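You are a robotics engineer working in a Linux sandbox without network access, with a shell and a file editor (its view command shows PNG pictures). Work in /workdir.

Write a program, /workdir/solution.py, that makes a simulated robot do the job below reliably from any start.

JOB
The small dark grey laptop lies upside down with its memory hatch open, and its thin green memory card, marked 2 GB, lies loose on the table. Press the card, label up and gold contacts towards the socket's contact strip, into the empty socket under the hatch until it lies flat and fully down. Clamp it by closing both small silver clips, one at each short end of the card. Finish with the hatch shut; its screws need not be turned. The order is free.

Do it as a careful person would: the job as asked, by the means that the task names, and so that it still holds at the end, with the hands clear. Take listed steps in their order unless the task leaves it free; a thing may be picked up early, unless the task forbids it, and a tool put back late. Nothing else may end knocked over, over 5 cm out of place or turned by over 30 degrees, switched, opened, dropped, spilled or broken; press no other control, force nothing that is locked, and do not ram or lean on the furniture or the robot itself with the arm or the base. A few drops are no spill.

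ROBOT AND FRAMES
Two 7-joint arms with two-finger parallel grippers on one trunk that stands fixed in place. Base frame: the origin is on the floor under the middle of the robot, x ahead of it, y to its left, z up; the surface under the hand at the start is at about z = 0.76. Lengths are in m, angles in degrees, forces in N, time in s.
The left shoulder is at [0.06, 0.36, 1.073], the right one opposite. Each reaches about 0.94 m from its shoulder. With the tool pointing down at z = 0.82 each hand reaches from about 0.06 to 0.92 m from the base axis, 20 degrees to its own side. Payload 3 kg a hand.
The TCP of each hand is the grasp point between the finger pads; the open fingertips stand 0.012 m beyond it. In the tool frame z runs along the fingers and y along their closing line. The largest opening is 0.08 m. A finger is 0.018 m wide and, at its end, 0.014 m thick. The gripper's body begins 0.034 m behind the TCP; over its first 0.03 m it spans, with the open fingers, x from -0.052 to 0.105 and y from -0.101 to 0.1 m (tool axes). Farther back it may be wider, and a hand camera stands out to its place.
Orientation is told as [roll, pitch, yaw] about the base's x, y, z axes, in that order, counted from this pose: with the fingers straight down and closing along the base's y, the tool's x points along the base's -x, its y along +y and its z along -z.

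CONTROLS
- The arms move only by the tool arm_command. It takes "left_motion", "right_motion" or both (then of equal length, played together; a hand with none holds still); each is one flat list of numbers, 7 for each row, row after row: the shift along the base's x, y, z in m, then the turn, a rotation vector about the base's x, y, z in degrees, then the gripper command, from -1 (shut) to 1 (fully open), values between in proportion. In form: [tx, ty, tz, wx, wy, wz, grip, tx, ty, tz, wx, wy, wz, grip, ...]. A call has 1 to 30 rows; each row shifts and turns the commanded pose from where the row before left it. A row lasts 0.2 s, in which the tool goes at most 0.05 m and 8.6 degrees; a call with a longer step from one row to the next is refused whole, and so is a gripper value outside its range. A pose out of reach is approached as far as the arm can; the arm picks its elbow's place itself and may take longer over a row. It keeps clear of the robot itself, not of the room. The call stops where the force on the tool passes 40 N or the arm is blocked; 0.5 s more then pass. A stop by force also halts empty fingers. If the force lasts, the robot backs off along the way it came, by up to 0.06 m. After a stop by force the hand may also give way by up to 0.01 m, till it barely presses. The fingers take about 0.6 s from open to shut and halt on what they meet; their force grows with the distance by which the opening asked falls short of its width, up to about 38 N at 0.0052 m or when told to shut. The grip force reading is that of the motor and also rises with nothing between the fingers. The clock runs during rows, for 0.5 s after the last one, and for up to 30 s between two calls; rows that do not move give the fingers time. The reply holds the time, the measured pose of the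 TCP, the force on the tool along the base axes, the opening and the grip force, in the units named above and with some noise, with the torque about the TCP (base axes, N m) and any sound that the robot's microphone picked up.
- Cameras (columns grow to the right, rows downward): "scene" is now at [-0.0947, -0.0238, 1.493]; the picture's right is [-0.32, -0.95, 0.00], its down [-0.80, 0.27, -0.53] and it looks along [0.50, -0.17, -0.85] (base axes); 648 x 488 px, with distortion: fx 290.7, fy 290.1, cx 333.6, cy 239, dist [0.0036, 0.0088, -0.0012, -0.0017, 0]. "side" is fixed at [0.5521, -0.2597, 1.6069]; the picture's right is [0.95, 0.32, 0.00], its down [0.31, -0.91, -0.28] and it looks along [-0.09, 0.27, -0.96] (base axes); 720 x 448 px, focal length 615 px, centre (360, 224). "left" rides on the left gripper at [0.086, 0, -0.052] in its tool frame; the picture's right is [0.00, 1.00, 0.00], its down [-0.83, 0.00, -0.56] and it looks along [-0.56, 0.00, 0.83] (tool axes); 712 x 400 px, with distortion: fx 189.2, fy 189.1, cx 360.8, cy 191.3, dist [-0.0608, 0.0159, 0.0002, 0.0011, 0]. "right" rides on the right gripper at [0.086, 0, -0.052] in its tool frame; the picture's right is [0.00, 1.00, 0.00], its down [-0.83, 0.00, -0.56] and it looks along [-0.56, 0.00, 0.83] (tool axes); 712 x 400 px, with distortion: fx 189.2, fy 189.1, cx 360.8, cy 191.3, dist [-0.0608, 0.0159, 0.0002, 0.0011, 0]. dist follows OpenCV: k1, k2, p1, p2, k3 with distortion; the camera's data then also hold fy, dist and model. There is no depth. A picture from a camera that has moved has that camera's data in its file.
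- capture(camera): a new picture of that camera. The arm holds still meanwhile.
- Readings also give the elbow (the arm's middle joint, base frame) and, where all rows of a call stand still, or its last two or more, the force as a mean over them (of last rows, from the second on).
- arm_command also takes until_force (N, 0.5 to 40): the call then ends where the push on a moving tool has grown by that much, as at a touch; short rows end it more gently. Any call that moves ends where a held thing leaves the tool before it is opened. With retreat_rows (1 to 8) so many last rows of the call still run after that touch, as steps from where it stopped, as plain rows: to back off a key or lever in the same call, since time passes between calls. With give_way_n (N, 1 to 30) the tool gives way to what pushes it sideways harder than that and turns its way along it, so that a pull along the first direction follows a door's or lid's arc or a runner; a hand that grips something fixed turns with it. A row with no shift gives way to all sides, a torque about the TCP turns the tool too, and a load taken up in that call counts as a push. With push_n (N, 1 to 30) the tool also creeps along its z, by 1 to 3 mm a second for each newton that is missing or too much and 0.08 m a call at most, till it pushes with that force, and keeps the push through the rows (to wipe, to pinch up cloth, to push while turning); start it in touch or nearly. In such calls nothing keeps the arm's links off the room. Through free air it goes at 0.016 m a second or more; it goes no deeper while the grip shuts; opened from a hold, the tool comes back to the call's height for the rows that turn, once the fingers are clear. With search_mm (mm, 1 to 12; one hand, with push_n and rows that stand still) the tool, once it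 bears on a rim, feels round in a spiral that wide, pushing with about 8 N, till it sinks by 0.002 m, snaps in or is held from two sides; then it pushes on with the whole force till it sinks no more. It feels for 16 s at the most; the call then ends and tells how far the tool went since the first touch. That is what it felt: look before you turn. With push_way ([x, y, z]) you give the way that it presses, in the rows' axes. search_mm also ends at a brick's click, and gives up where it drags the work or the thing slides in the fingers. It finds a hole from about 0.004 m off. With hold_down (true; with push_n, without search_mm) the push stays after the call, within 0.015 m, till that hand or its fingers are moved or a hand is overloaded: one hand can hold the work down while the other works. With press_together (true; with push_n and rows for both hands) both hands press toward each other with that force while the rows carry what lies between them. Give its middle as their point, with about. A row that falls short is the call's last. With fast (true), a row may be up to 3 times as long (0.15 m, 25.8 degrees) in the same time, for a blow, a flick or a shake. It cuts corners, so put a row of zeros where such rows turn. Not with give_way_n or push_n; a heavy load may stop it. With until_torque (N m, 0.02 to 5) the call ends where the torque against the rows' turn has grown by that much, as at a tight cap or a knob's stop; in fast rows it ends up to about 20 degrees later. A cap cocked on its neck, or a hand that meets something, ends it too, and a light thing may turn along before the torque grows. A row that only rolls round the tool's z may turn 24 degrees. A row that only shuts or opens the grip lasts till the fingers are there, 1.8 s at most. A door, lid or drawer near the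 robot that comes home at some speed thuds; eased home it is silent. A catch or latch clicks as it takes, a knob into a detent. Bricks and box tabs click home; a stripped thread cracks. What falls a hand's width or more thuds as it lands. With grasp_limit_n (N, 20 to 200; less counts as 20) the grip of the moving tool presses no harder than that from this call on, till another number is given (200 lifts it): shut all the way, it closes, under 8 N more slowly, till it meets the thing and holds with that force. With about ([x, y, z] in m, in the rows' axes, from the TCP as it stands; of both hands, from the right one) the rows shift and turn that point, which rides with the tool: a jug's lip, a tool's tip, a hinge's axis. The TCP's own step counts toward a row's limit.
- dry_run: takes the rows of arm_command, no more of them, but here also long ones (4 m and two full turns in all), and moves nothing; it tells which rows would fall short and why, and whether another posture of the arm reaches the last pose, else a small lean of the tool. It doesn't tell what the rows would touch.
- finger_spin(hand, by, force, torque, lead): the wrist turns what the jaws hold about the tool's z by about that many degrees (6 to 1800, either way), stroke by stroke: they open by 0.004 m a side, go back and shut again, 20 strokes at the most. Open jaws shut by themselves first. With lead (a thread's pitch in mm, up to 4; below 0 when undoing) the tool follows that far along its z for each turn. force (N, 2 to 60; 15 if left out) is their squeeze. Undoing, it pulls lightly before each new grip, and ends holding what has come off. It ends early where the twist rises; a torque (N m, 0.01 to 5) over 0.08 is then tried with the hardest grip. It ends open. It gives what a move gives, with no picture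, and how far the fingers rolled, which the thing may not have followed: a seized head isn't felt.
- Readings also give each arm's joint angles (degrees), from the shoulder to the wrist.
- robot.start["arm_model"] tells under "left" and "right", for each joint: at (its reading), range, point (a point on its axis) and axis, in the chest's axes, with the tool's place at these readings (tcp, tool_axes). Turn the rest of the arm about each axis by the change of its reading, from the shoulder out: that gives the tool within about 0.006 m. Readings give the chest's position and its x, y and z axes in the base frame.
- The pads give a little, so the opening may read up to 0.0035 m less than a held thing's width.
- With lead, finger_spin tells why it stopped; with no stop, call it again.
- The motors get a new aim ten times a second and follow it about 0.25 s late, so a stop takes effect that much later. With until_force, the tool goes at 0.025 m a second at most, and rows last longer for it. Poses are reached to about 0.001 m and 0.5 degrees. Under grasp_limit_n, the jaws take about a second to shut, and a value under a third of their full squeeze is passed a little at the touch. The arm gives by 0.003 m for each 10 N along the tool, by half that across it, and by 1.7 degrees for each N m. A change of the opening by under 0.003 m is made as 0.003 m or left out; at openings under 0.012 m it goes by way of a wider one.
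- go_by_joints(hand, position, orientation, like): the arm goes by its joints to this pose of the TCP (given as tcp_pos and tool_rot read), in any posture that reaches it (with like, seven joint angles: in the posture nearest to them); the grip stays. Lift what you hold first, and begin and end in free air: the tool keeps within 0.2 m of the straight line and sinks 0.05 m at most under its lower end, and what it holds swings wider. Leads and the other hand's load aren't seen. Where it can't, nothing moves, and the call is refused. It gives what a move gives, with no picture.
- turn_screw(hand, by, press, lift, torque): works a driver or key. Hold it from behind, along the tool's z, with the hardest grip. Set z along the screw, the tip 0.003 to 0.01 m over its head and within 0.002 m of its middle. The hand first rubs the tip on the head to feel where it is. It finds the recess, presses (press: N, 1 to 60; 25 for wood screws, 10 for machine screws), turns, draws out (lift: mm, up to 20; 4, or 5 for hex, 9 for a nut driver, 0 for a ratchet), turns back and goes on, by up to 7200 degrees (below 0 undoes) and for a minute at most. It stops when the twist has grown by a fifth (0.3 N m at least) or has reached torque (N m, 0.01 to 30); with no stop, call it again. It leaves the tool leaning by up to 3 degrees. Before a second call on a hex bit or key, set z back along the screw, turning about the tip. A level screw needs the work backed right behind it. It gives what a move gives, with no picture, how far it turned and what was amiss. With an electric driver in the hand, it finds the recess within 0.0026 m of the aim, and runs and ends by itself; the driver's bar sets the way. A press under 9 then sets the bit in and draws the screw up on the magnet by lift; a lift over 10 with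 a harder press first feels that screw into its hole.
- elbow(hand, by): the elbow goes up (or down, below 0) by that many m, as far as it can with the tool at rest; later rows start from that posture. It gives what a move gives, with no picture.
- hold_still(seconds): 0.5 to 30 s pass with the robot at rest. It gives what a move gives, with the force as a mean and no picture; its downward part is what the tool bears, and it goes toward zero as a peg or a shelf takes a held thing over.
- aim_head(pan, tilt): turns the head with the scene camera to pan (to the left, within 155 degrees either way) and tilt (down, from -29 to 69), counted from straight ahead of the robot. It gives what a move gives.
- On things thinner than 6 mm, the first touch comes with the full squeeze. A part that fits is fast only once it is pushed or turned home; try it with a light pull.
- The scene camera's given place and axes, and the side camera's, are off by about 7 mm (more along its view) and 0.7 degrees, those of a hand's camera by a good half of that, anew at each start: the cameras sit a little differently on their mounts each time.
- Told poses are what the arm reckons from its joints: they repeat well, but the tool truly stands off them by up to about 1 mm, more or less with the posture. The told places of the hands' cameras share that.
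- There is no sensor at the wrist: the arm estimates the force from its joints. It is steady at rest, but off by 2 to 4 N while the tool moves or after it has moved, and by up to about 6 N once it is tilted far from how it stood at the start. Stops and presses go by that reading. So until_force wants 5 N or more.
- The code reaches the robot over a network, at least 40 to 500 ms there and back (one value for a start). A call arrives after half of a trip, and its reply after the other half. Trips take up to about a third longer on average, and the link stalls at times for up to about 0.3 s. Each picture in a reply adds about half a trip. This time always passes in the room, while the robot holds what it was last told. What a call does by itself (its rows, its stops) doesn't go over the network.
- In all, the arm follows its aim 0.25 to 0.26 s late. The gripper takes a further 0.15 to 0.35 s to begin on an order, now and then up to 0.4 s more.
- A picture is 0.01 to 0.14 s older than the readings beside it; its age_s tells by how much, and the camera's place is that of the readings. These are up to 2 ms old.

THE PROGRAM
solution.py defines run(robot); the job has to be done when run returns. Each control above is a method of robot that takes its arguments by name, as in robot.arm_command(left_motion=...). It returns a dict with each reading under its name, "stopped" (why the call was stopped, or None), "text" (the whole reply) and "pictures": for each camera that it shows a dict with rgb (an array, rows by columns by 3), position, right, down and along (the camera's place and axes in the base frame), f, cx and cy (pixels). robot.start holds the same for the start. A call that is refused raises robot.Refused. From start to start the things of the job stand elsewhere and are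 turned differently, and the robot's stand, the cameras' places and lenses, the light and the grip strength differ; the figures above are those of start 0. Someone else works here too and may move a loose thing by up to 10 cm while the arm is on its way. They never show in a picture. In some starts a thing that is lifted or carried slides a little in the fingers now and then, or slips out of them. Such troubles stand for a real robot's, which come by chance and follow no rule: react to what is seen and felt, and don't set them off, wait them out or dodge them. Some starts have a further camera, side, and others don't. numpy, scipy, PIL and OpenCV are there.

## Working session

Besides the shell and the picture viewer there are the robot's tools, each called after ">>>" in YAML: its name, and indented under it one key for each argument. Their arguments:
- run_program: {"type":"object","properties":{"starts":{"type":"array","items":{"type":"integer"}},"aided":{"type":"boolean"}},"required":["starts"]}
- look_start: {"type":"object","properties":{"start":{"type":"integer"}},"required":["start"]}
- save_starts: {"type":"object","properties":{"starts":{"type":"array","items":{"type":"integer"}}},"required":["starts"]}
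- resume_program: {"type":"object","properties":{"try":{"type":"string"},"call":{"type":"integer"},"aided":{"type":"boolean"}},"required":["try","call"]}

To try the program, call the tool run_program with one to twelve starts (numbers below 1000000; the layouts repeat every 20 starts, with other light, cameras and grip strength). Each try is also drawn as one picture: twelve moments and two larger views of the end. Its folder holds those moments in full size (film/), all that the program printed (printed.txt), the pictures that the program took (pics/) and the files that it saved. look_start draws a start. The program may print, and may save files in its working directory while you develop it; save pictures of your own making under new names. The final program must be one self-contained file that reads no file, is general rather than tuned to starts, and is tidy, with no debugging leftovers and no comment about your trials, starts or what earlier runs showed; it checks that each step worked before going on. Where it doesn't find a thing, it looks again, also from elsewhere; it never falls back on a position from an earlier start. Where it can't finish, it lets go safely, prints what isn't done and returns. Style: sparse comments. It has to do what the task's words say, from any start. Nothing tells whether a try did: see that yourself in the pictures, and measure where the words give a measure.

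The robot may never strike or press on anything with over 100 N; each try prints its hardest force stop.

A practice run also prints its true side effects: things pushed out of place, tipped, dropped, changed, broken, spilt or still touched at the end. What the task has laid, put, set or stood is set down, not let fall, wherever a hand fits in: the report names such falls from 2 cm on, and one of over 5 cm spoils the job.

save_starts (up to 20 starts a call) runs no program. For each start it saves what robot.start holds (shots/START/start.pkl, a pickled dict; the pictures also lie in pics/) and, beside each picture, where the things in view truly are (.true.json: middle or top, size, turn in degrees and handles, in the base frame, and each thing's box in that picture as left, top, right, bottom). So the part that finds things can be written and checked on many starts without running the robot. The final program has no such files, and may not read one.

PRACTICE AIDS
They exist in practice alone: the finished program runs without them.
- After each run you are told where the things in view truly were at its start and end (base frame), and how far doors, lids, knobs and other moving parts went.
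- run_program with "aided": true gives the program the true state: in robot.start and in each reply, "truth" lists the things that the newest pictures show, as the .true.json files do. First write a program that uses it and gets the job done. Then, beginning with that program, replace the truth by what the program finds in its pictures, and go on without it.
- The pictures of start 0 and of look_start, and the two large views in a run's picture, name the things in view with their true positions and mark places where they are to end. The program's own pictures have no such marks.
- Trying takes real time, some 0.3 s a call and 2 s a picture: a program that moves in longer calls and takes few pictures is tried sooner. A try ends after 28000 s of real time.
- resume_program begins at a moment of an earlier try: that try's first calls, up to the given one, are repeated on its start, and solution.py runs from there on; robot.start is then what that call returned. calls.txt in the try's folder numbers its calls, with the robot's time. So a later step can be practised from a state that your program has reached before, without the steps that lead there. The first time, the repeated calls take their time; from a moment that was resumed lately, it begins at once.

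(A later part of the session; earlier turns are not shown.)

>>> run_program:
  starts: [3,4,5,6,8,9,10,11,13,14,16,19]
  aided: true

```text
start 3: the program ran to its end; ended at 42 s after 28 calls; force stops 0; side effects: none; picture: runs/023_start3/film.png
truly, at the start (base frame, m): small laptop middle [0.62, 0.0, 0.773], turned 90.0 degrees; memory hatch middle [0.575, 0.0, 0.825], turned to 118.2 degrees (shut 0.0, open 120.0); kitchen scale middle [0.52, 0.28, 0.769], turned -90.0 degrees; drinking glass middle [0.73, 0.46, 0.815], turned 90.0 degrees; kitchen scale tare button middle [0.434, 0.225, 0.779], slid to -0.0 (shut 0.0, open 0.002); water beaker middle [0.86, 0.47, 0.825], turned 90.0 degrees; memory module middle [0.46, 0.05, 0.762], turned 90.0 degrees; microfibre cloth middle [0.949, 0.201, 0.763], its own corners [[1.126, 0.044, 0.763], [1.105, 0.367, 0.764], [0.782, 0.352, 0.763], [0.803, 0.03, 0.765]], 100% lying open; pliers middle [0.847, -0.117, 0.768], turned 100.0 degrees
truly, at the end (base frame, m): small laptop middle [0.62, 0.0, 0.773], turned 90.0 degrees; memory hatch middle [0.575, 0.0, 0.825], turned to 118.2 degrees (shut 0.0, open 120.0); memory module middle [0.46, 0.05, 0.762], turned 90.0 degrees; pliers middle [0.847, -0.117, 0.768], turned 100.0 degrees; kitchen scale tare button middle [0.434, 0.225, 0.779], slid to -0.0 (shut 0.0, open 0.002); kitchen scale middle [0.52, 0.28, 0.769], turned -90.0 degrees; microfibre cloth middle [0.949, 0.201, 0.763], its own corners [[1.126, 0.044, 0.763], [1.105, 0.367, 0.764], [0.782, 0.352, 0.763], [0.803, 0.03, 0.765]], 100% lying open; drinking glass middle [0.73, 0.46, 0.815], turned 90.0 degrees
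truly, parts that move: memory hatch turns from 0 (shut) to 120 (open) degrees: 118.2 at the start, 118.2 to 118.2 on the way, 118.2 at the end; kitchen scale tare button slides from 0 (shut) to 2 (open) mm: -0 at the start, -0 to -0 on the way, -0 at the end; left memory clip turns from 0 (shut) to 65 (open) degrees: 65 at the start, 65 to 65 on the way, 65 at the end; right memory clip turns from 0 (shut) to 65 (open) degrees: 65 at the start, 65 to 65 on the way, 65 at the end; left hatch screw turns from 0 (shut) to 1440 (open) degrees: -0 at the start, -0 to -0 on the way, -0 at the end; right hatch screw turns from 0 (shut) to 1440 (open) degrees: -0 at the start, -0 to -0 on the way, -0 at the end

start 4: the program ran to its end; ended at 139 s after 71 calls; force stops 0; side effects: none; picture: runs/023_start4/film.png
truly, at the start (base frame, m): small laptop middle [0.47, 0.05, 0.773], turned 90.0 degrees; left memory clip middle [0.472, 0.01, 0.782], turned to 65.0 degrees (shut 0.0, open 65.0); right memory clip middle [0.472, 0.09, 0.782], turned to 65.0 degrees (shut 0.0, open 65.0); memory hatch middle [0.425, 0.05, 0.825], turned to 118.2 degrees (shut 0.0, open 120.0); spray bottle trigger middle [0.898, -0.182, 0.985], turned to -0.0 degrees (shut 0.0, open 20.0); spray bottle middle [0.88, -0.15, 0.895], turned 120.0 degrees; pliers middle [0.697, -0.068, 0.768], turned 100.0 degrees; drinking glass middle [0.58, 0.51, 0.815], turned 90.0 degrees; microfibre cloth middle [0.799, 0.251, 0.763], its own corners [[0.976, 0.093, 0.763], [0.955, 0.416, 0.764], [0.633, 0.402, 0.763], [0.653, 0.08, 0.765]], 100% lying open; water beaker middle [0.71, 0.52, 0.825], turned 90.0 degrees; kitchen scale middle [0.37, 0.33, 0.769], turned -90.0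 degrees; kitchen scale tare button middle [0.284, 0.275, 0.779], slid to -0.0 (shut 0.0, open 0.002); memory module middle [0.31, 0.1, 0.762], turned 90.0 degrees
truly, at the end (base frame, m): small laptop middle [0.47, 0.049, 0.773], turned 90.0 degrees; left memory clip middle [0.472, 0.014, 0.784], turned to 0.0 degrees (shut 0.0, open 65.0); right memory clip middle [0.472, 0.085, 0.784], turned to 0.0 degrees (shut 0.0, open 65.0); memory hatch middle [0.488, 0.049, 0.788], turned to 1.1 degrees (shut 0.0, open 120.0); right hatch screw middle [0.517, 0.089, 0.791], turned to 0.0 degrees (shut 0.0, open 1440.0); left hatch screw middle [0.517, 0.009, 0.791], turned to 0.0 degrees (shut 0.0, open 1440.0); memory module middle [0.48, 0.049, 0.782], turned 90.0 degrees; pliers middle [0.697, -0.068, 0.768], turned 100.0 degrees; kitchen scale middle [0.37, 0.33, 0.769], turned -90.0 degrees; microfibre cloth middle [0.799, 0.251, 0.763], its own corners [[0.976, 0.093, 0.763], [0.955, 0.416, 0.764], [0.633, 0.402, 0.763], [0.653, 0.08, 0.765]], 100% lying open; drinking glass middle [0.58, 0.51, 0.815], turned 90.0 degrees; kitchen scale tare button middle [0.284, 0.275, 0.779], slid to -0.0 (shut 0.0, open 0.002); spray bottle middle [0.88, -0.15, 0.895], turned 120.0 degrees; water beaker middle [0.71, 0.52, 0.825], turned 90.0 degrees; parts bin middle [0.55, 0.73, 0.797], turned 160.0 degrees
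truly, parts that move: left memory clip turns from 0 (shut) to 65 (open) degrees: 65 at the start, -0 to 65 on the way, 0 at the end; right memory clip turns from 0 (shut) to 65 (open) degrees: 65 at the start, 0 to 65 on the way, 0 at the end; memory hatch turns from 0 (shut) to 120 (open) degrees: 118.2 at the start, 1.1 to 118.9 on the way, 1.1 at the end; spray bottle trigger turns from 0 (shut) to 20 (open) degrees: -0 at the start, -0 to -0 on the way, -0 at the end; kitchen scale tare button slides from 0 (shut) to 2 (open) mm: -0 at the start, -0 to -0 on the way, -0 at the end; right hatch screw turns from 0 (shut) to 1440 (open) degrees: -0 at the start, -0 to -0 on the way, 0 at the end; left hatch screw turns from 0 (shut) to 1440 (open) degrees: -0 at the start, -0 to -0 on the way, 0 at the end

start 5: the program ran to its end; ended at 125 s after 74 calls; force stops 0; side effects: none; picture: runs/023_start5/film.png
truly, at the start (base frame, m): small laptop middle [0.57, -0.05, 0.773], turned 90.0 degrees; memory hatch middle [0.525, -0.05, 0.825], turned to 118.2 degrees (shut 0.0, open 120.0); drinking glass middle [0.68, 0.41, 0.815], turned 90.0 degrees; kitchen scale middle [0.47, 0.23, 0.769], turned -90.0 degrees; pliers middle [0.797, -0.167, 0.768], turned 100.0 degrees; water beaker middle [0.81, 0.42, 0.825], turned 90.0 degrees; kitchen scale tare button middle [0.384, 0.175, 0.779], slid to -0.0 (shut 0.0, open 0.002); microfibre cloth middle [0.899, 0.151, 0.763], its own corners [[1.076, -0.006, 0.763], [1.055, 0.317, 0.764], [0.732, 0.302, 0.763], [0.753, -0.02, 0.765]], 100% lying open; spray bottle trigger middle [0.998, -0.281, 0.985], turned to -0.0 degrees (shut 0.0, open 20.0); memory module middle [0.41, 0.0, 0.762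], turned 90.0 degrees; spray bottle middle [0.98, -0.25, 0.895], turned 120.0 degrees
truly, at the end (base frame, m): small laptop middle [0.57, -0.051, 0.773], turned 90.0 degrees; memory hatch middle [0.588, -0.051, 0.788], turned to 1.1 degrees (shut 0.0, open 120.0); right hatch screw middle [0.617, -0.011, 0.791], turned to 0.0 degrees (shut 0.0, open 1440.0); left hatch screw middle [0.617, -0.091, 0.791], turned to -0.0 degrees (shut 0.0, open 1440.0); memory module middle [0.58, -0.051, 0.782], turned 90.0 degrees; pliers middle [0.797, -0.167, 0.768], turned 100.0 degrees; kitchen scale middle [0.47, 0.23, 0.769], turned -90.0 degrees; microfibre cloth middle [0.899, 0.151, 0.763], its own corners [[1.076, -0.006, 0.763], [1.055, 0.317, 0.764], [0.732, 0.302, 0.763], [0.753, -0.02, 0.765]], 100% lying open; kitchen scale tare button middle [0.384, 0.175, 0.779], slid to -0.0 (shut 0.0, open 0.002); spray bottle middle [0.98, -0.25, 0.895], turned 120.0 degrees; drinking glass middle [0.68, 0.41, 0.815], turned 90.0 degrees; parts bin middle [0.65, 0.63, 0.797], turned 160.0 degrees
truly, parts that move: memory hatch turns from 0 (shut) to 120 (open) degrees: 118.2 at the start, 1.1 to 119.2 on the way, 1.1 at the end; kitchen scale tare button slides from 0 (shut) to 2 (open) mm: -0 at the start, -0 to -0 on the way, -0 at the end; spray bottle trigger turns from 0 (shut) to 20 (open) degrees: -0 at the start, -0 to -0 on the way, -0 at the end; left memory clip turns from 0 (shut) to 65 (open) degrees: 65 at the start, -0 to 65 on the way, -0 at the end; right memory clip turns from 0 (shut) to 65 (open) degrees: 65 at the start, -0 to 65 on the way, -0 at the end; right hatch screw turns from 0 (shut) to 1440 (open) degrees: -0 at the start, -0 to -0 on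 the way, 0 at the end; left hatch screw turns from 0 (shut) to 1440 (open) degrees: -0 at the start, -0 to -0 on the way, -0 at the end

start 6: the program ran to its end; ended at 119 s after 71 calls; force stops 0; side effects: none; picture: runs/023_start6/film.png
truly, at the start (base frame, m): small laptop middle [0.52, -0.1, 0.773], turned 90.0 degrees; right memory clip middle [0.522, -0.06, 0.782], turned to 65.0 degrees (shut 0.0, open 65.0); memory hatch middle [0.475, -0.1, 0.825], turned to 118.2 degrees (shut 0.0, open 120.0); kitchen scale middle [0.42, 0.18, 0.769], turned -90.0 degrees; kitchen scale tare button middle [0.334, 0.125, 0.779], slid to -0.0 (shut 0.0, open 0.002); memory module middle [0.36, -0.05, 0.762], turned 90.0 degrees; pliers middle [0.747, -0.217, 0.768], turned 100.0 degrees; spray bottle trigger middle [0.948, -0.331, 0.985], turned to -0.0 degrees (shut 0.0, open 20.0); drinking glass middle [0.63, 0.36, 0.815], turned 90.0 degrees; spray bottle middle [0.93, -0.3, 0.895], turned 120.0 degrees
truly, at the end (base frame, m): small laptop middle [0.52, -0.101, 0.773], turned 90.0 degrees; right memory clip middle [0.522, -0.065, 0.784], turned to -0.0 degrees (shut 0.0, open 65.0); memory hatch middle [0.538, -0.101, 0.788], turned to 1.1 degrees (shut 0.0, open 120.0); right hatch screw middle [0.567, -0.061, 0.791], turned to 0.0 degrees (shut 0.0, open 1440.0); left hatch screw middle [0.567, -0.141, 0.791], turned to 0.0 degrees (shut 0.0, open 1440.0); memory module middle [0.53, -0.101, 0.782], turned 90.0 degrees; pliers middle [0.747, -0.217, 0.768], turned 100.0 degrees; kitchen scale middle [0.42, 0.18, 0.769], turned -90.0 degrees; microfibre cloth middle [0.849, 0.101, 0.763], its own corners [[1.026, -0.056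, 0.763], [1.005, 0.267, 0.764], [0.682, 0.252, 0.763], [0.703, -0.07, 0.765]], 100% lying open; kitchen scale tare button middle [0.334, 0.125, 0.779], slid to -0.0 (shut 0.0, open 0.002); drinking glass middle [0.63, 0.36, 0.815], turned 90.0 degrees; parts bin middle [0.6, 0.58, 0.797], turned 160.0 degrees; spray bottle middle [0.93, -0.3, 0.895], turned 120.0 degrees; water beaker middle [0.76, 0.37, 0.825], turned 90.0 degrees
truly, parts that move: right memory clip turns from 0 (shut) to 65 (open) degrees: 65 at the start, -0 to 65 on the way, -0 at the end; memory hatch turns from 0 (shut) to 120 (open) degrees: 118.2 at the start, 1.1 to 119 on the way, 1.1 at the end; kitchen scale tare button slides from 0 (shut) to 2 (open) mm: -0 at the start, -0 to -0 on the way, -0 at the end; spray bottle trigger turns from 0 (shut) to 20 (open) degrees: -0 at the start, -0 to -0 on the way, -0 at the end; left memory clip turns from 0 (shut) to 65 (open) degrees: 65 at the start, -0 to 65 on the way, -0 at the end; left hatch screw turns from 0 (shut) to 1440 (open) degrees: -0 at the start, -0 to -0 on the way, 0 at the end; right hatch screw turns from 0 (shut) to 1440 (open) degrees: -0 at the start, -0 to -0 on the way, 0 at the end

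start 8: the program ran to its end; ended at 107 s after 71 calls; force stops 0; side effects: none; picture: runs/023_start8/film.png
truly, at the start (base frame, m): small laptop middle [0.52, 0.05, 0.773], turned 90.0 degrees; memory hatch middle [0.475, 0.05, 0.825], turned to 118.2 degrees (shut 0.0, open 120.0); pliers middle [0.747, -0.067, 0.768], turned 100.0 degrees; kitchen scale middle [0.42, 0.33, 0.769], turned -90.0 degrees; kitchen scale tare button middle [0.334, 0.275, 0.779], slid to -0.0 (shut 0.0, open 0.002); spray bottle trigger middle [0.948, -0.181, 0.985], turned to -0.0 degrees (shut 0.0, open 20.0); drinking glass middle [0.63, 0.51, 0.815], turned 90.0 degrees; spray bottle middle [0.93, -0.15, 0.895], turned 120.0 degrees; memory module middle [0.36, 0.1, 0.762], turned 90.0 degrees; water beaker middle [0.76, 0.52, 0.825], turned 90.0 degrees
truly, at the end (base frame, m): small laptop middle [0.52, 0.048, 0.773], turned 90.0 degrees; memory hatch middle [0.538, 0.048, 0.788], turned to 1.1 degrees (shut 0.0, open 120.0); right hatch screw middle [0.567, 0.088, 0.791], turned to 0.0 degrees (shut 0.0, open 1440.0); left hatch screw middle [0.567, 0.008, 0.791], turned to 0.0 degrees (shut 0.0, open 1440.0); memory module middle [0.53, 0.048, 0.782], turned 90.0 degrees; pliers middle [0.747, -0.067, 0.768], turned 100.0 degrees; kitchen scale middle [0.42, 0.33, 0.769], turned -90.0 degrees; microfibre cloth middle [0.849, 0.251, 0.763], its own corners [[1.026, 0.094, 0.763], [1.005, 0.417, 0.764], [0.682, 0.402, 0.763], [0.703, 0.08, 0.765]], 100% lying open; kitchen scale tare button middle [0.334, 0.275, 0.779], slid to -0.0 (shut 0.0, open 0.002); drinking glass middle [0.63, 0.51, 0.815], turned 90.0 degrees; spray bottle middle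 [0.93, -0.15, 0.895], turned 120.0 degrees; water beaker middle [0.76, 0.52, 0.825], turned 90.0 degrees; spray bottle trigger middle [0.948, -0.181, 0.985], turned to -0.0 degrees (shut 0.0, open 20.0)
truly, parts that move: memory hatch turns from 0 (shut) to 120 (open) degrees: 118.2 at the start, 1.1 to 118.9 on the way, 1.1 at the end; kitchen scale tare button slides from 0 (shut) to 2 (open) mm: -0 at the start, -0 to -0 on the way, -0 at the end; spray bottle trigger turns from 0 (shut) to 20 (open) degrees: -0 at the start, -0 to -0 on the way, -0 at the end; left memory clip turns from 0 (shut) to 65 (open) degrees: 65 at the start, -0 to 65 on the way, -0 at the end; right memory clip turns from 0 (shut) to 65 (open) degrees: 65 at the start, -0 to 65 on the way, -0 at the end; left hatch screw turns from 0 (shut) to 1440 (open) degrees: -0 at the start, -0 to -0 on the way, 0 at the end; right hatch screw turns from 0 (shut) to 1440 (open) degrees: -0 at the start, -0 to -0 on the way, 0 at the end

start 9: the program ran to its end; ended at 120 s after 74 calls; force stops 1, the hardest at 204 N; side effects: none; picture: runs/023_start9/film.png
truly, at the start (base frame, m): small laptop middle [0.57, 0.05, 0.773], turned 90.0 degrees; left memory clip middle [0.572, 0.011, 0.782], turned to 65.0 degrees (shut 0.0, open 65.0); right memory clip middle [0.572, 0.09, 0.782], turned to 65.0 degrees (shut 0.0, open 65.0); memory hatch middle [0.525, 0.05, 0.825], turned to 118.2 degrees (shut 0.0, open 120.0); kitchen scale tare button middle [0.384, 0.275, 0.779], slid to -0.0 (shut 0.0, open 0.002); kitchen scale middle [0.47, 0.33, 0.769], turned -90.0 degrees; memory module middle [0.41, 0.1, 0.762], turned 90.0 degrees; pliers middle [0.797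, -0.067, 0.768], turned 100.0 degrees; spray bottle trigger middle [0.998, -0.181, 0.985], turned to -0.0 degrees (shut 0.0, open 20.0); spray bottle middle [0.98, -0.15, 0.895], turned 120.0 degrees; drinking glass middle [0.68, 0.51, 0.815], turned 90.0 degrees
truly, at the end (base frame, m): small laptop middle [0.57, 0.049, 0.773], turned 90.0 degrees; memory hatch middle [0.588, 0.049, 0.788], turned to 1.1 degrees (shut 0.0, open 120.0); right hatch screw middle [0.617, 0.089, 0.791], turned to 0.0 degrees (shut 0.0, open 1440.0); left hatch screw middle [0.617, 0.009, 0.791], turned to 0.0 degrees (shut 0.0, open 1440.0); memory module middle [0.58, 0.049, 0.782], turned 91.0 degrees; pliers middle [0.797, -0.067, 0.768], turned 100.0 degrees; kitchen scale middle [0.47, 0.33, 0.769], turned -90.0 degrees; microfibre cloth middle [0.899, 0.251, 0.763], its own corners [[1.076, 0.094, 0.763], [1.055, 0.417, 0.764], [0.732, 0.402, 0.763], [0.753, 0.08, 0.765]], 100% lying open; kitchen scale tare button middle [0.384, 0.275, 0.779], slid to -0.0 (shut 0.0, open 0.002); spray bottle middle [0.98, -0.15, 0.895], turned 120.0 degrees; drinking glass middle [0.68, 0.51, 0.815], turned 90.0 degrees; spray bottle trigger middle [0.998, -0.181, 0.985], turned to -0.0 degrees (shut 0.0, open 20.0)
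truly, parts that move: left memory clip turns from 0 (shut) to 65 (open) degrees: 65 at the start, -0 to 65 on the way, -0 at the end; right memory clip turns from 0 (shut) to 65 (open) degrees: 65 at the start, 0 to 65 on the way, 0 at the end; memory hatch turns from 0 (shut) to 120 (open) degrees: 118.2 at the start, 1.1 to 118.9 on the way, 1.1 at the end; kitchen scale tare button slides from 0 (shut) to 2 (open) mm: -0 at the start, -0 to -0 on the way, -0 at the end; spray bottle trigger turns from 0 (shut) to 20 (open) degrees: -0 at the start, -0 to -0 on the way, -0 at the end; left hatch screw turns from 0 (shut) to 1440 (open) degrees: -0 at the start, -0 to -0 on the way, 0 at the end; right hatch screw turns from 0 (shut) to 1440 (open) degrees: 0 at the start, 0 to 0 on the way, 0 at the end

start 10: the program ran to its end; ended at 142 s after 71 calls; force stops 1, the hardest at 116 N; side effects: none; picture: runs/023_start10/film.png
truly, at the start (base frame, m): small laptop middle [0.57, 0.05, 0.773], turned 90.0 degrees; memory hatch middle [0.525, 0.05, 0.825], turned to 118.2 degrees (shut 0.0, open 120.0); kitchen scale tare button middle [0.384, 0.275, 0.779], slid to -0.0 (shut 0.0, open 0.002); kitchen scale middle [0.47, 0.33, 0.769], turned -90.0 degrees; memory module middle [0.41, 0.1, 0.762], turned 90.0 degrees; pliers middle [0.797, -0.067, 0.768], turned 100.0 degrees; drinking glass middle [0.68, 0.51, 0.815], turned 90.0 degrees; spray bottle middle [0.98, -0.15, 0.895], turned 120.0 degrees
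truly, at the end (base frame, m): small laptop middle [0.57, 0.05, 0.773], turned 90.0 degrees; memory hatch middle [0.588, 0.05, 0.788], turned to 1.1 degrees (shut 0.0, open 120.0); left hatch screw middle [0.617, 0.01, 0.791], turned to -0.0 degrees (shut 0.0, open 1440.0); right hatch screw middle [0.617, 0.09, 0.791], turned to 0.0 degrees (shut 0.0, open 1440.0); memory module middle [0.58, 0.05, 0.782], turned 90.0 degrees; pliers middle [0.797, -0.067, 0.768], turned 100.0 degrees; kitchen scale middle [0.47, 0.33, 0.769], turned -90.0 degrees; microfibre cloth middle [0.899, 0.251, 0.763], its own corners [[1.076, 0.094, 0.763], [1.055, 0.417, 0.764], [0.732, 0.402, 0.763], [0.753, 0.08, 0.765]], 100% lying open; kitchen scale tare button middle [0.384, 0.275, 0.779], slid to -0.0 (shut 0.0, open 0.002); spray bottle middle [0.98, -0.15, 0.895], turned 120.0 degrees; drinking glass middle [0.68, 0.51, 0.815], turned 90.0 degrees; spray bottle trigger middle [0.998, -0.181, 0.985], turned to -0.0 degrees (shut 0.0, open 20.0)
truly, parts that move: memory hatch turns from 0 (shut) to 120 (open) degrees: 118.2 at the start, 1.1 to 118.8 on the way, 1.1 at the end; kitchen scale tare button slides from 0 (shut) to 2 (open) mm: -0 at the start, -0 to -0 on the way, -0 at the end; left memory clip turns from 0 (shut) to 65 (open) degrees: 65 at the start, -0 to 65 on the way, 0 at the end; right memory clip turns from 0 (shut) to 65 (open) degrees: 65 at the start, -0 to 65 on the way, -0 at the end; left hatch screw turns from 0 (shut) to 1440 (open) degrees: -0 at the start, -0 to -0 on the way, -0 at the end; right hatch screw turns from 0 (shut) to 1440 (open) degrees: 0 at the start, 0 to 0 on the way, 0 at the end; spray bottle trigger turns from 0 (shut) to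 20 (open) degrees: -0 at the start, -0 to -0 on the way, -0 at the end

start 11: the program ran to its end; ended at 127 s after 71 calls; force stops 0; side effects: none; picture: runs/023_start11/film.png
truly, at the start (base frame, m): small laptop middle [0.47, -0.05, 0.773], turned 90.0 degrees; left memory clip middle [0.472, -0.089, 0.782], turned to 65.0 degrees (shut 0.0, open 65.0); right memory clip middle [0.472, -0.01, 0.782], turned to 65.0 degrees (shut 0.0, open 65.0); memory hatch middle [0.425, -0.05, 0.825], turned to 118.2 degrees (shut 0.0, open 120.0); microfibre cloth middle [0.799, 0.151, 0.763], its own corners [[0.976, -0.006, 0.763], [0.955, 0.317, 0.764], [0.632, 0.302, 0.763], [0.653, -0.02, 0.765]], 100% lying open; drinking glass middle [0.58, 0.41, 0.815], turned 90.0 degrees; kitchen scale middle [0.37, 0.23, 0.769], turned -90.0 degrees; water beaker middle [0.71, 0.42, 0.825], turned 90.0 degrees; pliers middle [0.697, -0.167, 0.768], turned 100.0 degrees; spray bottle trigger middle [0.898, -0.281, 0.985], turned to -0.0 degrees (shut 0.0, open 20.0); kitchen scale tare button middle [0.284, 0.175, 0.779], slid to -0.0 (shut 0.0, open 0.002); memory module middle [0.31, 0.0, 0.762], turned 90.0 degrees; spray bottle middle [0.88, -0.25, 0.895], turned 120.0 degrees
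truly, at the end (base frame, m): small laptop middle [0.47, -0.051, 0.773], turned 90.0 degrees; left memory clip middle [0.472, -0.087, 0.784], turned to -0.0 degrees (shut 0.0, open 65.0); right memory clip middle [0.472, -0.016, 0.784], turned to -0.0 degrees (shut 0.0, open 65.0); memory hatch middle [0.488, -0.051, 0.788], turned to 1.1 degrees (shut 0.0, open 120.0); left hatch screw middle [0.517, -0.091, 0.791], turned to 0.0 degrees (shut 0.0, open 1440.0); right hatch screw middle [0.517, -0.011, 0.791], turned to 0.0 degrees (shut 0.0, open 1440.0); memory module middle [0.48, -0.051, 0.782], turned 90.0 degrees; pliers middle [0.697, -0.167, 0.768], turned 100.0 degrees; kitchen scale middle [0.37, 0.23, 0.769], turned -90.0 degrees; microfibre cloth middle [0.799, 0.151, 0.763], its own corners [[0.976, -0.006, 0.763], [0.955, 0.317, 0.764], [0.632, 0.302, 0.763], [0.653, -0.02, 0.765]], 100% lying open; drinking glass middle [0.58, 0.41, 0.815], turned 90.0 degrees; kitchen scale tare button middle [0.284, 0.175, 0.779], slid to -0.0 (shut 0.0, open 0.002); spray bottle middle [0.88, -0.25, 0.895], turned 120.0 degrees; parts bin middle [0.55, 0.63, 0.797], turned 160.0 degrees; water beaker middle [0.71, 0.42, 0.825], turned 90.0 degrees
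truly, parts that move: left memory clip turns from 0 (shut) to 65 (open) degrees: 65 at the start, -0 to 65 on the way, -0 at the end; right memory clip turns from 0 (shut) to 65 (open) degrees: 65 at the start, -0 to 65 on the way, -0 at the end; memory hatch turns from 0 (shut) to 120 (open) degrees: 118.2 at the start, 1.1 to 119 on the way, 1.1 at the end; spray bottle trigger turns from 0 (shut) to 20 (open) degrees: -0 at the start, -0 to -0 on the way, -0 at the end; kitchen scale tare button slides from 0 (shut) to 2 (open) mm: -0 at the start, -0 to -0 on the way, -0 at the end; left hatch screw turns from 0 (shut) to 1440 (open) degrees: -0 at the start, -0 to -0 on the way, 0 at the end; right hatch screw turns from 0 (shut) to 1440 (open) degrees: -0 at the start, -0 to -0 on the way, 0 at the end

start 13: the program ran to its end; ended at 120 s after 71 calls; force stops 0; side effects: none; picture: runs/023_start13/film.png
truly, at the start (base frame, m): small laptop middle [0.47, 0.05, 0.773], turned 90.0 degrees; left memory clip middle [0.472, 0.011, 0.782], turned to 65.0 degrees (shut 0.0, open 65.0); right memory clip middle [0.472, 0.09, 0.782], turned to 65.0 degrees (shut 0.0, open 65.0); memory hatch middle [0.425, 0.05, 0.825], turned to 118.2 degrees (shut 0.0, open 120.0); kitchen scale middle [0.37, 0.33, 0.769], turned -90.0 degrees; kitchen scale tare button middle [0.284, 0.275, 0.779], slid to -0.0 (shut 0.0, open 0.002); drinking glass middle [0.58, 0.51, 0.815], turned 90.0 degrees; spray bottle trigger middle [0.898, -0.181, 0.985], turned to -0.0 degrees (shut 0.0, open 20.0); memory module middle [0.31, 0.1, 0.762], turned 90.0 degrees; pliers middle [0.697, -0.067, 0.768], turned 100.0 degrees; spray bottle middle [0.88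, -0.15, 0.895], turned 120.0 degrees; water beaker middle [0.71, 0.52, 0.825], turned 90.0 degrees; microfibre cloth middle [0.799, 0.251, 0.763], its own corners [[0.976, 0.094, 0.763], [0.955, 0.417, 0.764], [0.632, 0.402, 0.763], [0.653, 0.08, 0.765]], 100% lying open
truly, at the end (base frame, m): small laptop middle [0.47, 0.05, 0.773], turned 90.0 degrees; memory hatch middle [0.488, 0.05, 0.788], turned to 1.1 degrees (shut 0.0, open 120.0); right hatch screw middle [0.517, 0.09, 0.791], turned to 0.0 degrees (shut 0.0, open 1440.0); left hatch screw middle [0.517, 0.01, 0.791], turned to 0.0 degrees (shut 0.0, open 1440.0); memory module middle [0.48, 0.05, 0.782], turned 90.0 degrees; pliers middle [0.697, -0.067, 0.768], turned 100.0 degrees; kitchen scale middle [0.37, 0.33, 0.769], turned -90.0 degrees; microfibre cloth middle [0.799, 0.251, 0.763], its own corners [[0.976, 0.094, 0.763], [0.955, 0.417, 0.764], [0.632, 0.402, 0.763], [0.653, 0.08, 0.765]], 100% lying open; drinking glass middle [0.58, 0.51, 0.815], turned 90.0 degrees; kitchen scale tare button middle [0.284, 0.275, 0.779], slid to -0.0 (shut 0.0, open 0.002); spray bottle middle [0.88, -0.15, 0.895], turned 120.0 degrees; water beaker middle [0.71, 0.52, 0.825], turned 90.0 degrees; parts bin middle [0.55, 0.73, 0.797], turned 160.0 degrees
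truly, parts that move: left memory clip turns from 0 (shut) to 65 (open) degrees: 65 at the start, 0 to 65 on the way, 0 at the end; right memory clip turns from 0 (shut) to 65 (open) degrees: 65 at the start, -0 to 65 on the way, -0 at the end; memory hatch turns from 0 (shut) to 120 (open) degrees: 118.2 at the start, 1.1 to 118.8 on the way, 1.1 at the end; kitchen scale tare button slides from 0 (shut) to 2 (open) mm: -0 at the start, -0 to -0 on the way, -0 at the end; spray bottle trigger turns from 0 (shut) to 20 (open) degrees: -0 at the start, -0 to -0 on the way, -0 at the end; right hatch screw turns from 0 (shut) to 1440 (open) degrees: -0 at the start, -0 to -0 on the way, 0 at the end; left hatch screw turns from 0 (shut) to 1440 (open) degrees: -0 at the start, -0 to -0 on the way, 0 at the end

start 14: the program ran to its end; ended at 107 s after 71 calls; force stops 0; side effects: none; picture: runs/023_start14/film.png
truly, at the start (base frame, m): small laptop middle [0.47, 0.05, 0.773], turned 90.0 degrees; left memory clip middle [0.472, 0.011, 0.782], turned to 65.0 degrees (shut 0.0, open 65.0); right memory clip middle [0.472, 0.09, 0.782], turned to 65.0 degrees (shut 0.0, open 65.0); memory hatch middle [0.425, 0.05, 0.825], turned to 118.2 degrees (shut 0.0, open 120.0); pliers middle [0.697, -0.067, 0.768], turned 100.0 degrees; spray bottle trigger middle [0.898, -0.181, 0.985], turned to -0.0 degrees (shut 0.0, open 20.0); spray bottle middle [0.88, -0.15, 0.895], turned 120.0 degrees; kitchen scale middle [0.37, 0.33, 0.769], turned -90.0 degrees; drinking glass middle [0.58, 0.51, 0.815], turned 90.0 degrees; kitchen scale tare button middle [0.284, 0.275, 0.779], slid to -0.0 (shut 0.0, open 0.002); memory module middle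 [0.31, 0.1, 0.762], turned 90.0 degrees; water beaker middle [0.71, 0.52, 0.825], turned 90.0 degrees; microfibre cloth middle [0.799, 0.251, 0.763], its own corners [[0.976, 0.094, 0.763], [0.955, 0.417, 0.764], [0.632, 0.402, 0.763], [0.653, 0.08, 0.765]], 100% lying open
truly, at the end (base frame, m): small laptop middle [0.47, 0.049, 0.773], turned 90.0 degrees; memory hatch middle [0.488, 0.049, 0.788], turned to 1.1 degrees (shut 0.0, open 120.0); left hatch screw middle [0.517, 0.009, 0.791], turned to 0.0 degrees (shut 0.0, open 1440.0); right hatch screw middle [0.517, 0.089, 0.791], turned to 0.0 degrees (shut 0.0, open 1440.0); memory module middle [0.48, 0.049, 0.782], turned 90.0 degrees; pliers middle [0.697, -0.067, 0.768], turned 100.0 degrees; kitchen scale middle [0.37, 0.33, 0.769], turned -90.0 degrees; microfibre cloth middle [0.799, 0.251, 0.763], its own corners [[0.976, 0.094, 0.763], [0.955, 0.417, 0.764], [0.632, 0.402, 0.763], [0.653, 0.08, 0.765]], 100% lying open; drinking glass middle [0.58, 0.51, 0.815], turned 90.0 degrees; kitchen scale tare button middle [0.284, 0.275, 0.779], slid to -0.0 (shut 0.0, open 0.002); spray bottle middle [0.88, -0.15, 0.895], turned 120.0 degrees; water beaker middle [0.71, 0.52, 0.825], turned 90.0 degrees; spray bottle trigger middle [0.898, -0.181, 0.985], turned to -0.0 degrees (shut 0.0, open 20.0); parts bin middle [0.55, 0.73, 0.797], turned 160.0 degrees
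truly, parts that move: left memory clip turns from 0 (shut) to 65 (open) degrees: 65 at the start, -0 to 65 on the way, -0 at the end; right memory clip turns from 0 (shut) to 65 (open) degrees: 65 at the start, -0 to 65 on the way, -0 at the end; memory hatch turns from 0 (shut) to 120 (open) degrees: 118.2 at the start, 1.1 to 118.9 on the way, 1.1 at the end; spray bottle trigger turns from 0 (shut) to 20 (open) degrees: -0 at the start, -0 to -0 on the way, -0 at the end; kitchen scale tare button slides from 0 (shut) to 2 (open) mm: -0 at the start, -0 to -0 on the way, -0 at the end; left hatch screw turns from 0 (shut) to 1440 (open) degrees: -0 at the start, -0 to -0 on the way, 0 at the end; right hatch screw turns from 0 (shut) to 1440 (open) degrees: -0 at the start, -0 to -0 on the way, 0 at the end

start 16: the program ran to its end; ended at 40 s after 28 calls; force stops 0; side effects: none; picture: runs/023_start16/film.png
truly, at the start (base frame, m): small laptop middle [0.57, 0.1, 0.773], turned 90.0 degrees; memory hatch middle [0.525, 0.1, 0.825], turned to 118.2 degrees (shut 0.0, open 120.0); kitchen scale middle [0.47, 0.38, 0.769], turned -90.0 degrees; kitchen scale tare button middle [0.384, 0.325, 0.779], slid to -0.0 (shut 0.0, open 0.002); memory module middle [0.41, 0.15, 0.762], turned 90.0 degrees; drinking glass middle [0.68, 0.56, 0.815], turned 90.0 degrees; pliers middle [0.797, -0.017, 0.768], turned 100.0 degrees; water beaker middle [0.81, 0.57, 0.825], turned 90.0 degrees
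truly, at the end (base frame, m): small laptop middle [0.57, 0.1, 0.773], turned 90.0 degrees; memory hatch middle [0.525, 0.1, 0.825], turned to 118.2 degrees (shut 0.0, open 120.0); memory module middle [0.41, 0.15, 0.762], turned 90.0 degrees; pliers middle [0.797, -0.017, 0.768], turned 100.0 degrees; kitchen scale middle [0.47, 0.38, 0.769], turned -90.0 degrees; kitchen scale tare button middle [0.384, 0.325, 0.779], slid to -0.0 (shut 0.0, open 0.002); drinking glass middle [0.68, 0.56, 0.815], turned 90.0 degrees; spray bottle middle [0.98, -0.1, 0.895], turned 120.0 degrees
truly, parts that move: memory hatch turns from 0 (shut) to 120 (open) degrees: 118.2 at the start, 118.2 to 118.2 on the way, 118.2 at the end; kitchen scale tare button slides from 0 (shut) to 2 (open) mm: -0 at the start, -0 to -0 on the way, -0 at the end; right memory clip turns from 0 (shut) to 65 (open) degrees: 65 at the start, 65 to 65 on the way, 65 at the end; left memory clip turns from 0 (shut) to 65 (open) degrees: 65 at the start, 65 to 65 on the way, 65 at the end; left hatch screw turns from 0 (shut) to 1440 (open) degrees: -0 at the start, -0 to -0 on the way, -0 at the end; right hatch screw turns from 0 (shut) to 1440 (open) degrees: -0 at the start, -0 to -0 on the way, -0 at the end

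start 19: the program ran to its end; ended at 41 s after 28 calls; force stops 0; side effects: none; picture: runs/023_start19/film.png
truly, at the start (base frame, m): small laptop middle [0.62, 0.1, 0.773], turned 90.0 degrees; memory hatch middle [0.575, 0.1, 0.825], turned to 118.2 degrees (shut 0.0, open 120.0); kitchen scale tare button middle [0.434, 0.325, 0.779], slid to -0.0 (shut 0.0, open 0.002); kitchen scale middle [0.52, 0.38, 0.769], turned -90.0 degrees; memory module middle [0.46, 0.15, 0.762], turned 90.0 degrees; drinking glass middle [0.73, 0.56, 0.815], turned 90.0 degrees; pliers middle [0.847, -0.018, 0.768], turned 100.0 degrees; spray bottle trigger middle [1.048, -0.132, 0.985], turned to -0.0 degrees (shut 0.0, open 20.0)
truly, at the end (base frame, m): small laptop middle [0.62, 0.1, 0.773], turned 90.0 degrees; memory hatch middle [0.575, 0.1, 0.825], turned to 118.2 degrees (shut 0.0, open 120.0); memory module middle [0.46, 0.15, 0.762], turned 90.0 degrees; pliers middle [0.847, -0.018, 0.768], turned 100.0 degrees; kitchen scale middle [0.52, 0.38, 0.769], turned -90.0 degrees; kitchen scale tare button middle [0.434, 0.325, 0.779], slid to -0.0 (shut 0.0, open 0.002); drinking glass middle [0.73, 0.56, 0.815], turned 90.0 degrees; spray bottle middle [1.03, -0.1, 0.895], turned 120.0 degrees
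truly, parts that move: memory hatch turns from 0 (shut) to 120 (open) degrees: 118.2 at the start, 118.2 to 118.2 on the way, 118.2 at the end; kitchen scale tare button slides from 0 (shut) to 2 (open) mm: -0 at the start, -0 to -0 on the way, -0 at the end; spray bottle trigger turns from 0 (shut) to 20 (open) degrees: -0 at the start, -0 to -0 on the way, -0 at the end; right memory clip turns from 0 (shut) to 65 (open) degrees: 65 at the start, 65 to 65 on the way, 65 at the end; left memory clip turns from 0 (shut) to 65 (open) degrees: 65 at the start, 65 to 65 on the way, 65 at the end; left hatch screw turns from 0 (shut) to 1440 (open) degrees: -0 at the start, -0 to -0 on the way, -0 at the end; right hatch screw turns from 0 (shut) to 1440 (open) degrees: -0 at the start, -0 to -0 on the way, -0 at the end
```

```bash
cd /workdir; for s in 9 10; do echo == $s; grep -m1 -B5 -A3 'passed its limit' runs/023_start$s/verbose.txt | sed -E 's/small laptop.*hatch [0-9.]+ \| //' | cut -c1-250; done; for s in 3 16 19; do echo == $s; tail -12 runs/023_start$s/verbose.txt | sed -E 's/small laptop.*hatch [0-9.]+ \| //' | cut -c1-200; done; grep -E '^(touch|gripped)' runs/023_start*/verbose.txt | awk -F: '{c[$1]++; if(c[$1]<=2) print}' | cut -c10-130
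```

```text
== 9
        module [0.41, 0.1, 0.762] y90.0 t0
cal t 13.9 [  59.26 -150.4   114.25] [   0.4   34.8 -129.9] F [ 2.   0.7 -0.7] w 80.0
        module [0.41, 0.1, 0.762] y90.0 t0
cal t 16.7 [108.33 -72.44 114.  ] [ 15.1  27.3 -57. ] F [ 2.3 -1.8  0.2] w 80.0
        module [0.41, 0.1, 0.762] y90.0 t0
   >> stops so far: 1, the hardest at 204 N | stopped in row 4 (right hand): the force on the tool passed its limit at 204 N (the readings are from after the stop); the commanded pose is now the measured one
top t 18.5 [ 88.68 -72.88  42.79] [ 14.7  27.3 -57.2] F [ 2.6 -0.3  0.9] w 80.0
        module [0.41, 0.1, 0.762] y90.0 t0
   >> stops so far: 1, the hardest at 204 N
== 10
        module [0.41, 0.1, 0.762] y90.0 t0
cal t 15.8 [  56.87 -148.78  116.69] [   0.8   33.5 -126.5] F [ 0.4  0.4 -0.5] w 80.0
        module [0.41, 0.1, 0.762] y90.0 t0
cal t 19.5 [106.44 -70.13 116.44] [ 15.2  25.4 -54.1] F [-0.1  0.5 -0.5] w 80.0
        module [0.41, 0.1, 0.762] y90.0 t0
   >> stops so far: 1, the hardest at 116 N | stopped in row 4 (right hand): the force on the tool passed its limit at 116 N (the readings are from after the stop); the commanded pose is now the measured one
top t 22.3 [ 86.4  -70.34  42.64] [ 15.   25.5 -54.2] F [ 0.1 -0.7  1.2] w 80.0
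        module [0.41, 0.1, 0.762] y90.0 t0
   >> stops so far: 1, the hardest at 116 N
== 3
cardfar t 22.3 [-118.27   30.    143.7 ] [0.  7.5 0.1] F [1.2 0.  0.8] w 79.9
        module [0.46, 0.05, 0.762] y90.0 t0
cardnear t 24.5 [-186.1    49.88   48.61] [-0.1 -2.4 -0.2] F [3.4 1.1 0.2] w 79.9
        module [0.46, 0.05, 0.762] y90.0 t0
touch t 29.6 [-185.8    50.28   14.71] [-0.1 -2.4 -0.1] F [2.7 0.6 0. ] w 79.9
up t 30.7 [-185.8    50.18   14.81] [-0.1 -2.4 -0.2] F [2.6 0.6 0.2] w 79.9
gripped t 36.5 [-185.8    50.18   14.81] [-0.1 -2.4 -0.1] F [2.7 0.6 0.1] w 0.0
        module [0.46, 0.05, 0.762] y90.0 t0
lifted t 38.3 [-186.1    49.98   29.51] [-0.1 -2.4 -0.2] F [ 1.9  1.  -1.3] w 0.0
        module [0.46, 0.05, 0.762] y90.0 t0
carried t 41.8 [  1.43  -0.65 142.91] [-0.3 22.4 -0.1] F [ 2.4  1.2 -0.5] w 0.0
        module [0.46, 0.05, 0.762] y90.0 t0
== 16
cardfar t 21.1 [-114.9   -56.16  147.68] [  5.7  28.2 -58.8] F [ 0.5  0.9 -2.3] w 80.1
        module [0.41, 0.15, 0.762] y90.0 t0
cardnear t 23.3 [-182.48  -35.94   52.41] [ 14.8  22.9 -55. ] F [-0.2  0.8 -0.4] w 80.1
        module [0.41, 0.15, 0.762] y90.0 t0
touch t 28.5 [-182.48  -36.34   18.41] [ 14.8  22.9 -55. ] F [ 0.3 -0.3  0.6] w 80.1
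up t 29.6 [-182.58  -36.34   18.31] [ 14.8  22.9 -55. ] F [ 0.2 -0.3  0.7] w 80.1
gripped t 34.1 [-182.58  -36.34   18.31] [ 14.8  22.9 -55. ] F [ 0.4 -0.2  0.5] w 0.0
        module [0.41, 0.15, 0.762] y90.0 t0
lifted t 36.0 [-182.78  -36.14   33.71] [ 14.8  22.9 -55. ] F [-0.7  0.8 -1.3] w 0.0
        module [0.41, 0.15, 0.762] y90.0 t0
carried t 39.6 [  5.62 -86.66 146.84] [-10.2  35.1 -67.3] F [ 0.6  1.3 -1.6] w 0.0
        module [0.41, 0.15, 0.762] y90.0 t0
== 19
cardfar t 19.5 [-145.53  -68.52  171.47] [  6.   23.7 -56.1] F [ 0.2 -1.5  0.7] w 80.0
        module [0.46, 0.15, 0.762] y90.0 t0
cardnear t 21.6 [-212.64  -48.77   76.43] [ 14.4  17.8 -53.2] F [ 0.6 -0.1  1.7] w 80.0
        module [0.46, 0.15, 0.762] y90.0 t0
touch t 26.5 [-212.23  -48.58   41.93] [ 14.4  17.7 -53.2] F [ 0.1 -0.5  2.4] w 80.0
up t 27.6 [-212.74  -48.57   42.73] [ 14.4  17.8 -53.2] F [0.4 0.1 2. ] w 80.0
gripped t 35.0 [-212.64  -48.57   42.73] [ 14.4  17.8 -53.2] F [0.4 0.1 1.9] w 0.0
        module [0.46, 0.15, 0.762] y90.0 t0
lifted t 36.7 [-212.94  -48.57   57.33] [ 14.4  17.8 -53.2] F [ 0.4 -0.9 -0.1] w 0.0
        module [0.46, 0.15, 0.762] y90.0 t0
carried t 40.2 [-24.31 -99.06 170.75] [ -8.6  31.2 -62.7] F [ 1.2 -1.   0.4] w 0.0
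        module [0.46, 0.15, 0.762] y90.0 t0
start10/verbose.txt:touch t 35.1 [-167.4    49.72    0.5 ] [ 0.1  0.  -0.1] F [-0.9 -0.8 -0.4] w 80.0
start10/verbose.txt:gripped t 41.6 [-167.4    49.72    0.5 ] [ 0.1  0.  -0.1] F [-0.9 -0.4 -1.1] w 66.7
start11/verbose.txt:touch t 31.5 [-168.72   50.08    0.9 ] [-0.1  0.1 -0.1] F [ 0.6 -0.7  0.1] w 79.9
start11/verbose.txt:gripped t 37.2 [-168.82   50.08    0.8 ] [-0.1  0.1 -0.1] F [ 0.6 -0.5 -0.2] w 66.8
start13/verbose.txt:touch t 27.1 [-168.68   50.48   -0.3 ] [-0.1 -0.1 -0.1] F [ 0.1 -0.3  1.4] w 80.0
start13/verbose.txt:gripped t 32.5 [-168.68   50.48   -0.3 ] [-0.1 -0.1 -0.1] F [ 0.  -0.1  1.3] w 66.6
start14/verbose.txt:touch t 24.9 [-167.94   50.2     0.4 ] [0.  0.2 0. ] F [ 0.  -0.5  2.5] w 80.1
start14/verbose.txt:gripped t 30.0 [-167.94   50.3     0.4 ] [0.  0.2 0. ] F [0.5 0.  1. ] w 66.7
start16/verbose.txt:touch t 28.5 [-182.48  -36.34   18.41] [ 14.8  22.9 -55. ] F [ 0.3 -0.3  0.6] w 80.1
start16/verbose.txt:gripped t 34.1 [-182.58  -36.34   18.31] [ 14.8  22.9 -55. ] F [ 0.4 -0.2  0.5] w 0.0
start19/verbose.txt:touch t 26.5 [-212.23  -48.58   41.93] [ 14.4  17.7 -53.2] F [ 0.1 -0.5  2.4] w 80.0
start19/verbose.txt:gripped t 35.0 [-212.64  -48.57   42.73] [ 14.4  17.8 -53.2] F [0.4 0.1 1.9] w 0.0
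start3/verbose.txt:touch t 29.6 [-185.8    50.28   14.71] [-0.1 -2.4 -0.1] F [2.7 0.6 0. ] w 79.9
start3/verbose.txt:gripped t 36.5 [-185.8    50.18   14.81] [-0.1 -2.4 -0.1] F [2.7 0.6 0.1] w 0.0
start4/verbose.txt:touch t 33.7 [-168.2   50.5    0.1] [0. 0. 0.] F [ 0.8 -0.3  0.3] w 80.0
start4/verbose.txt:gripped t 39.7 [-168.1   50.5    0.1] [0. 0. 0.] F [ 0.5 -0.4  0.3] w 66.7
start5/verbose.txt:touch t 29.7 [-168.34   49.9     0.4 ] [0.  0.2 0.1] F [-0.2 -0.7  1.1] w 80.0
start5/verbose.txt:gripped t 35.2 [-168.24   49.98    0.4 ] [-0.1  0.2  0.1] F [ 0.  -0.5  0.8] w 66.6
start6/verbose.txt:touch t 29.8 [-168.54   50.2     0.7 ] [-0.   0.2 -0.1] F [0.7 0.7 0.7] w 79.9
start6/verbose.txt:gripped t 35.2 [-168.44   50.3     0.7 ] [-0.   0.2 -0.1] F [1.1 0.7 0.2] w 66.7
start8/verbose.txt:touch t 24.9 [-167.9   50.5    0.1] [0. 0. 0.] F [-0.1 -0.9  1.5] w 80.0
start8/verbose.txt:gripped t 30.1 [-167.9   50.5    0.1] [0. 0. 0.] F [-0.2 -1.   1.5] w 66.6
start9/verbose.txt:touch t 29.1 [-167.82   50.4     0.  ] [ 0.   0.1 -0.2] F [ 0.8 -0.8  1.1] w 80.0
start9/verbose.txt:gripped t 34.2 [-167.82   50.62    0.  ] [ 0.1  0.1 -0.2] F [ 0.9 -0.1  0.5] w 66.8
```

```bash
cd /workdir && for s in 9 3 19; do echo == $s; head -16 runs/023_start$s/verbose.txt | grep -v '^        ' | cut -c1-420; done; python3 - <<'EOF'
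import pickle
s=pickle.load(open('/workdir/shots/9/start.pkl','rb'))
print([ (j['at'],j['range']) for j in s['arm_model']['right']['joints']] if 'joints' in s['arm_model']['right'] else s['arm_model']['right'])
print(s.keys())
EOF
```

```text
== 9
survey t 5.0 [ 539.01    0.42 1019.8 ] [ 0.1 14.9 -0. ] F [ 0.7 -1.9 -0.2] w 80.0
cal t 8.1 [ 48.19  -0.9  114.62] [-0.1 34.6 -0.2] F [ 0.6 -1.4  0.3] w 80.0
cal t 9.1 [ 48.29  -0.8  114.72] [-0.1 34.6 -0.2] F [ 0.5 -1.5  0.4] w 80.0
cal t 13.9 [  59.26 -150.4   114.25] [   0.4   34.8 -129.9] F [ 2.   0.7 -0.7] w 80.0
cal t 16.7 [108.33 -72.44 114.  ] [ 15.1  27.3 -57. ] F [ 2.3 -1.8  0.2] w 80.0
   >> stops so far: 1, the hardest at 204 N | stopped in row 4 (right hand): the force on the tool passed its limit at 204 N (the readings are from after the stop); the commanded pose is now the measured one
top t 18.5 [ 88.68 -72.88  42.79] [ 14.7  27.3 -57.2] F [ 2.6 -0.3  0.9] w 80.0
   >> stops so far: 1, the hardest at 204 N
cardfar t 22.4 [-100.28   30.38  125.38] [-0.1 10.  -0.1] F [ 0.9 -0.5  0.5] w 80.0
== 3
survey t 4.3 [ 539.17   -0.11 1020.41] [ 0.  15.1  0.1] F [ 1.7  0.4 -0.8] w 79.9
cal t 6.6 [ 31.57  -1.24 133.67] [-0.2 32.4  0. ] F [ 1.  -0.6 -1.1] w 79.9
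cal t 9.8 [ 35.92  75.24 134.38] [-0.1 12.5 65. ] F [ 0.8  1.2 -0.3] w 79.9
cal t 14.6 [ 36.42 -75.46 133.58] [ -0.   12.4 -65.2] F [ 1.1 -0.1  0.3] w 79.9
cal t 17.6 [ 91.84   0.14 134.01] [-0.3 -2.6  0.3] F [ 0.  -0.5 -0.8] w 79.9
top t 19.4 [71.74 -0.46 58.81] [-0.3 -2.6  0.2] F [ 0.8  0.8 -0.5] w 79.9
cardfar t 22.3 [-118.27   30.    143.7 ] [0.  7.5 0.1] F [1.2 0.  0.8] w 79.9
cardnear t 24.5 [-186.1    49.88   48.61] [-0.1 -2.4 -0.2] F [3.4 1.1 0.2] w 79.9
== 19
survey t 3.8 [ 539.39    0.43 1020.11] [-0.3 15.   0.1] F [-0.8 -0.7 -0.3] w 80.0
cal t 6.0 [  6.67 -32.38 161.35] [ 0.2 28.5  0.2] F [ 0.7 -0.4  0.9] w 80.0
cal t 7.3 [  5.67 -26.09 162.15] [ 1.2 26.4  6.9] F [ 0.1 -1.1  1.1] w 80.0
cal t 12.1 [  14.44 -176.22  162.24] [   1.3   26.2 -123.3] F [ 0.3 -0.8  1. ] w 80.0
cal t 15.1 [ 65.25 -98.05 161.24] [ 14.5  17.8 -52.8] F [-0.4 -0.5  0.9] w 80.0
top t 16.8 [ 45.55 -98.56  86.74] [ 14.5  17.8 -52.9] F [ 0.1 -1.1  1.1] w 80.0
cardfar t 19.5 [-145.53  -68.52  171.47] [  6.   23.7 -56.1] F [ 0.2 -1.5  0.7] w 80.0
cardnear t 21.6 [-212.64  -48.77   76.43] [ 14.4  17.8 -53.2] F [ 0.6 -0.1  1.7] w 80.0
{'at': [6.79, 9.23, 4.86, 115.37, -1.07, 55.53, 12.06], 'range': [[-164.0, 164.0], [-99.0, 99.0], [-164.0, 164.0], [6.0, 174.0], [-164.0, 164.0], [-33.0, 179.0], [-209.0, 119.0]], 'point': [[0.06, -0.36, 0.0], [0.06, -0.36, 0.0], [0.1103, -0.354, 0.3119], [0.1901, -0.3375, 0.2987], [0.5453, -0.2625, 0.1488], [0.5453, -0.2625, 0.1488], [0.6312, -0.2442, 0.0417]], 'axis': [[0.0, 0.0, 1.0], [-0.1182, 0.993, 0.0], [0.1592, 0.019, 0.9871], [-0.2009, 0.9795, 0.0136], [0.8051, 0.173, -0.5673], [-0.2113, 0.9774, -0.0018], [-0.0011, -0.0021, -1.0]], 'slides': [False, False, False, False, False, False, False], 'tcp': [0.631, -0.2444, -0.0583], 'tool_axes': [[-1.0, -0.0025, 0.0012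], [-0.0025, 1.0, -0.0021], [-0.0011, -0.0021, -1.0]]}
dict_keys(['stopped', 'text', 'time', 'left_tcp_pos', 'left_tool_rot', 'left_contact_force', 'left_wrist_torque', 'left_grip_width', 'left_grasp_force', 'left_joint angles', 'left_elbow', 'right_tcp_pos', 'right_tool_rot', 'right_contact_force', 'right_wrist_torque', 'right_grip_width', 'right_grasp_force', 'right_joint angles', 'right_elbow', 'chest position', 'chest axes', 'head pan, tilt', 'pictures', 'arm_model'])
```

```bash
cd /workdir && cat > dev/e14.py <<'EOF'
def run(robot):
    def show(o):
        print([k for k in o if not k.startswith(('left','right'))], o['stopped']); print('\n'.join(l for l in o['text'].split('\n') if not l.startswith(('left_','right_','time','chest','head','truth')))[:900]); print('--')
    show(robot.dry_run(right_motion=[0.02,0.05,0,0,10,0,1]))
    show(robot.dry_run(right_motion=[0.02,0.05,0,0,10,0,1, 0.3,0.3,-0.1,0,25,0,1]))
    show(robot.dry_run(right_motion=[0,0,0,0,0,-170,1]))
    show(robot.arm_command(right_motion=[0.04,0,0.01,0,0,0,1]*12))
EOF
cat dev/e14.py > solution.py
```

```text
(no output)
```

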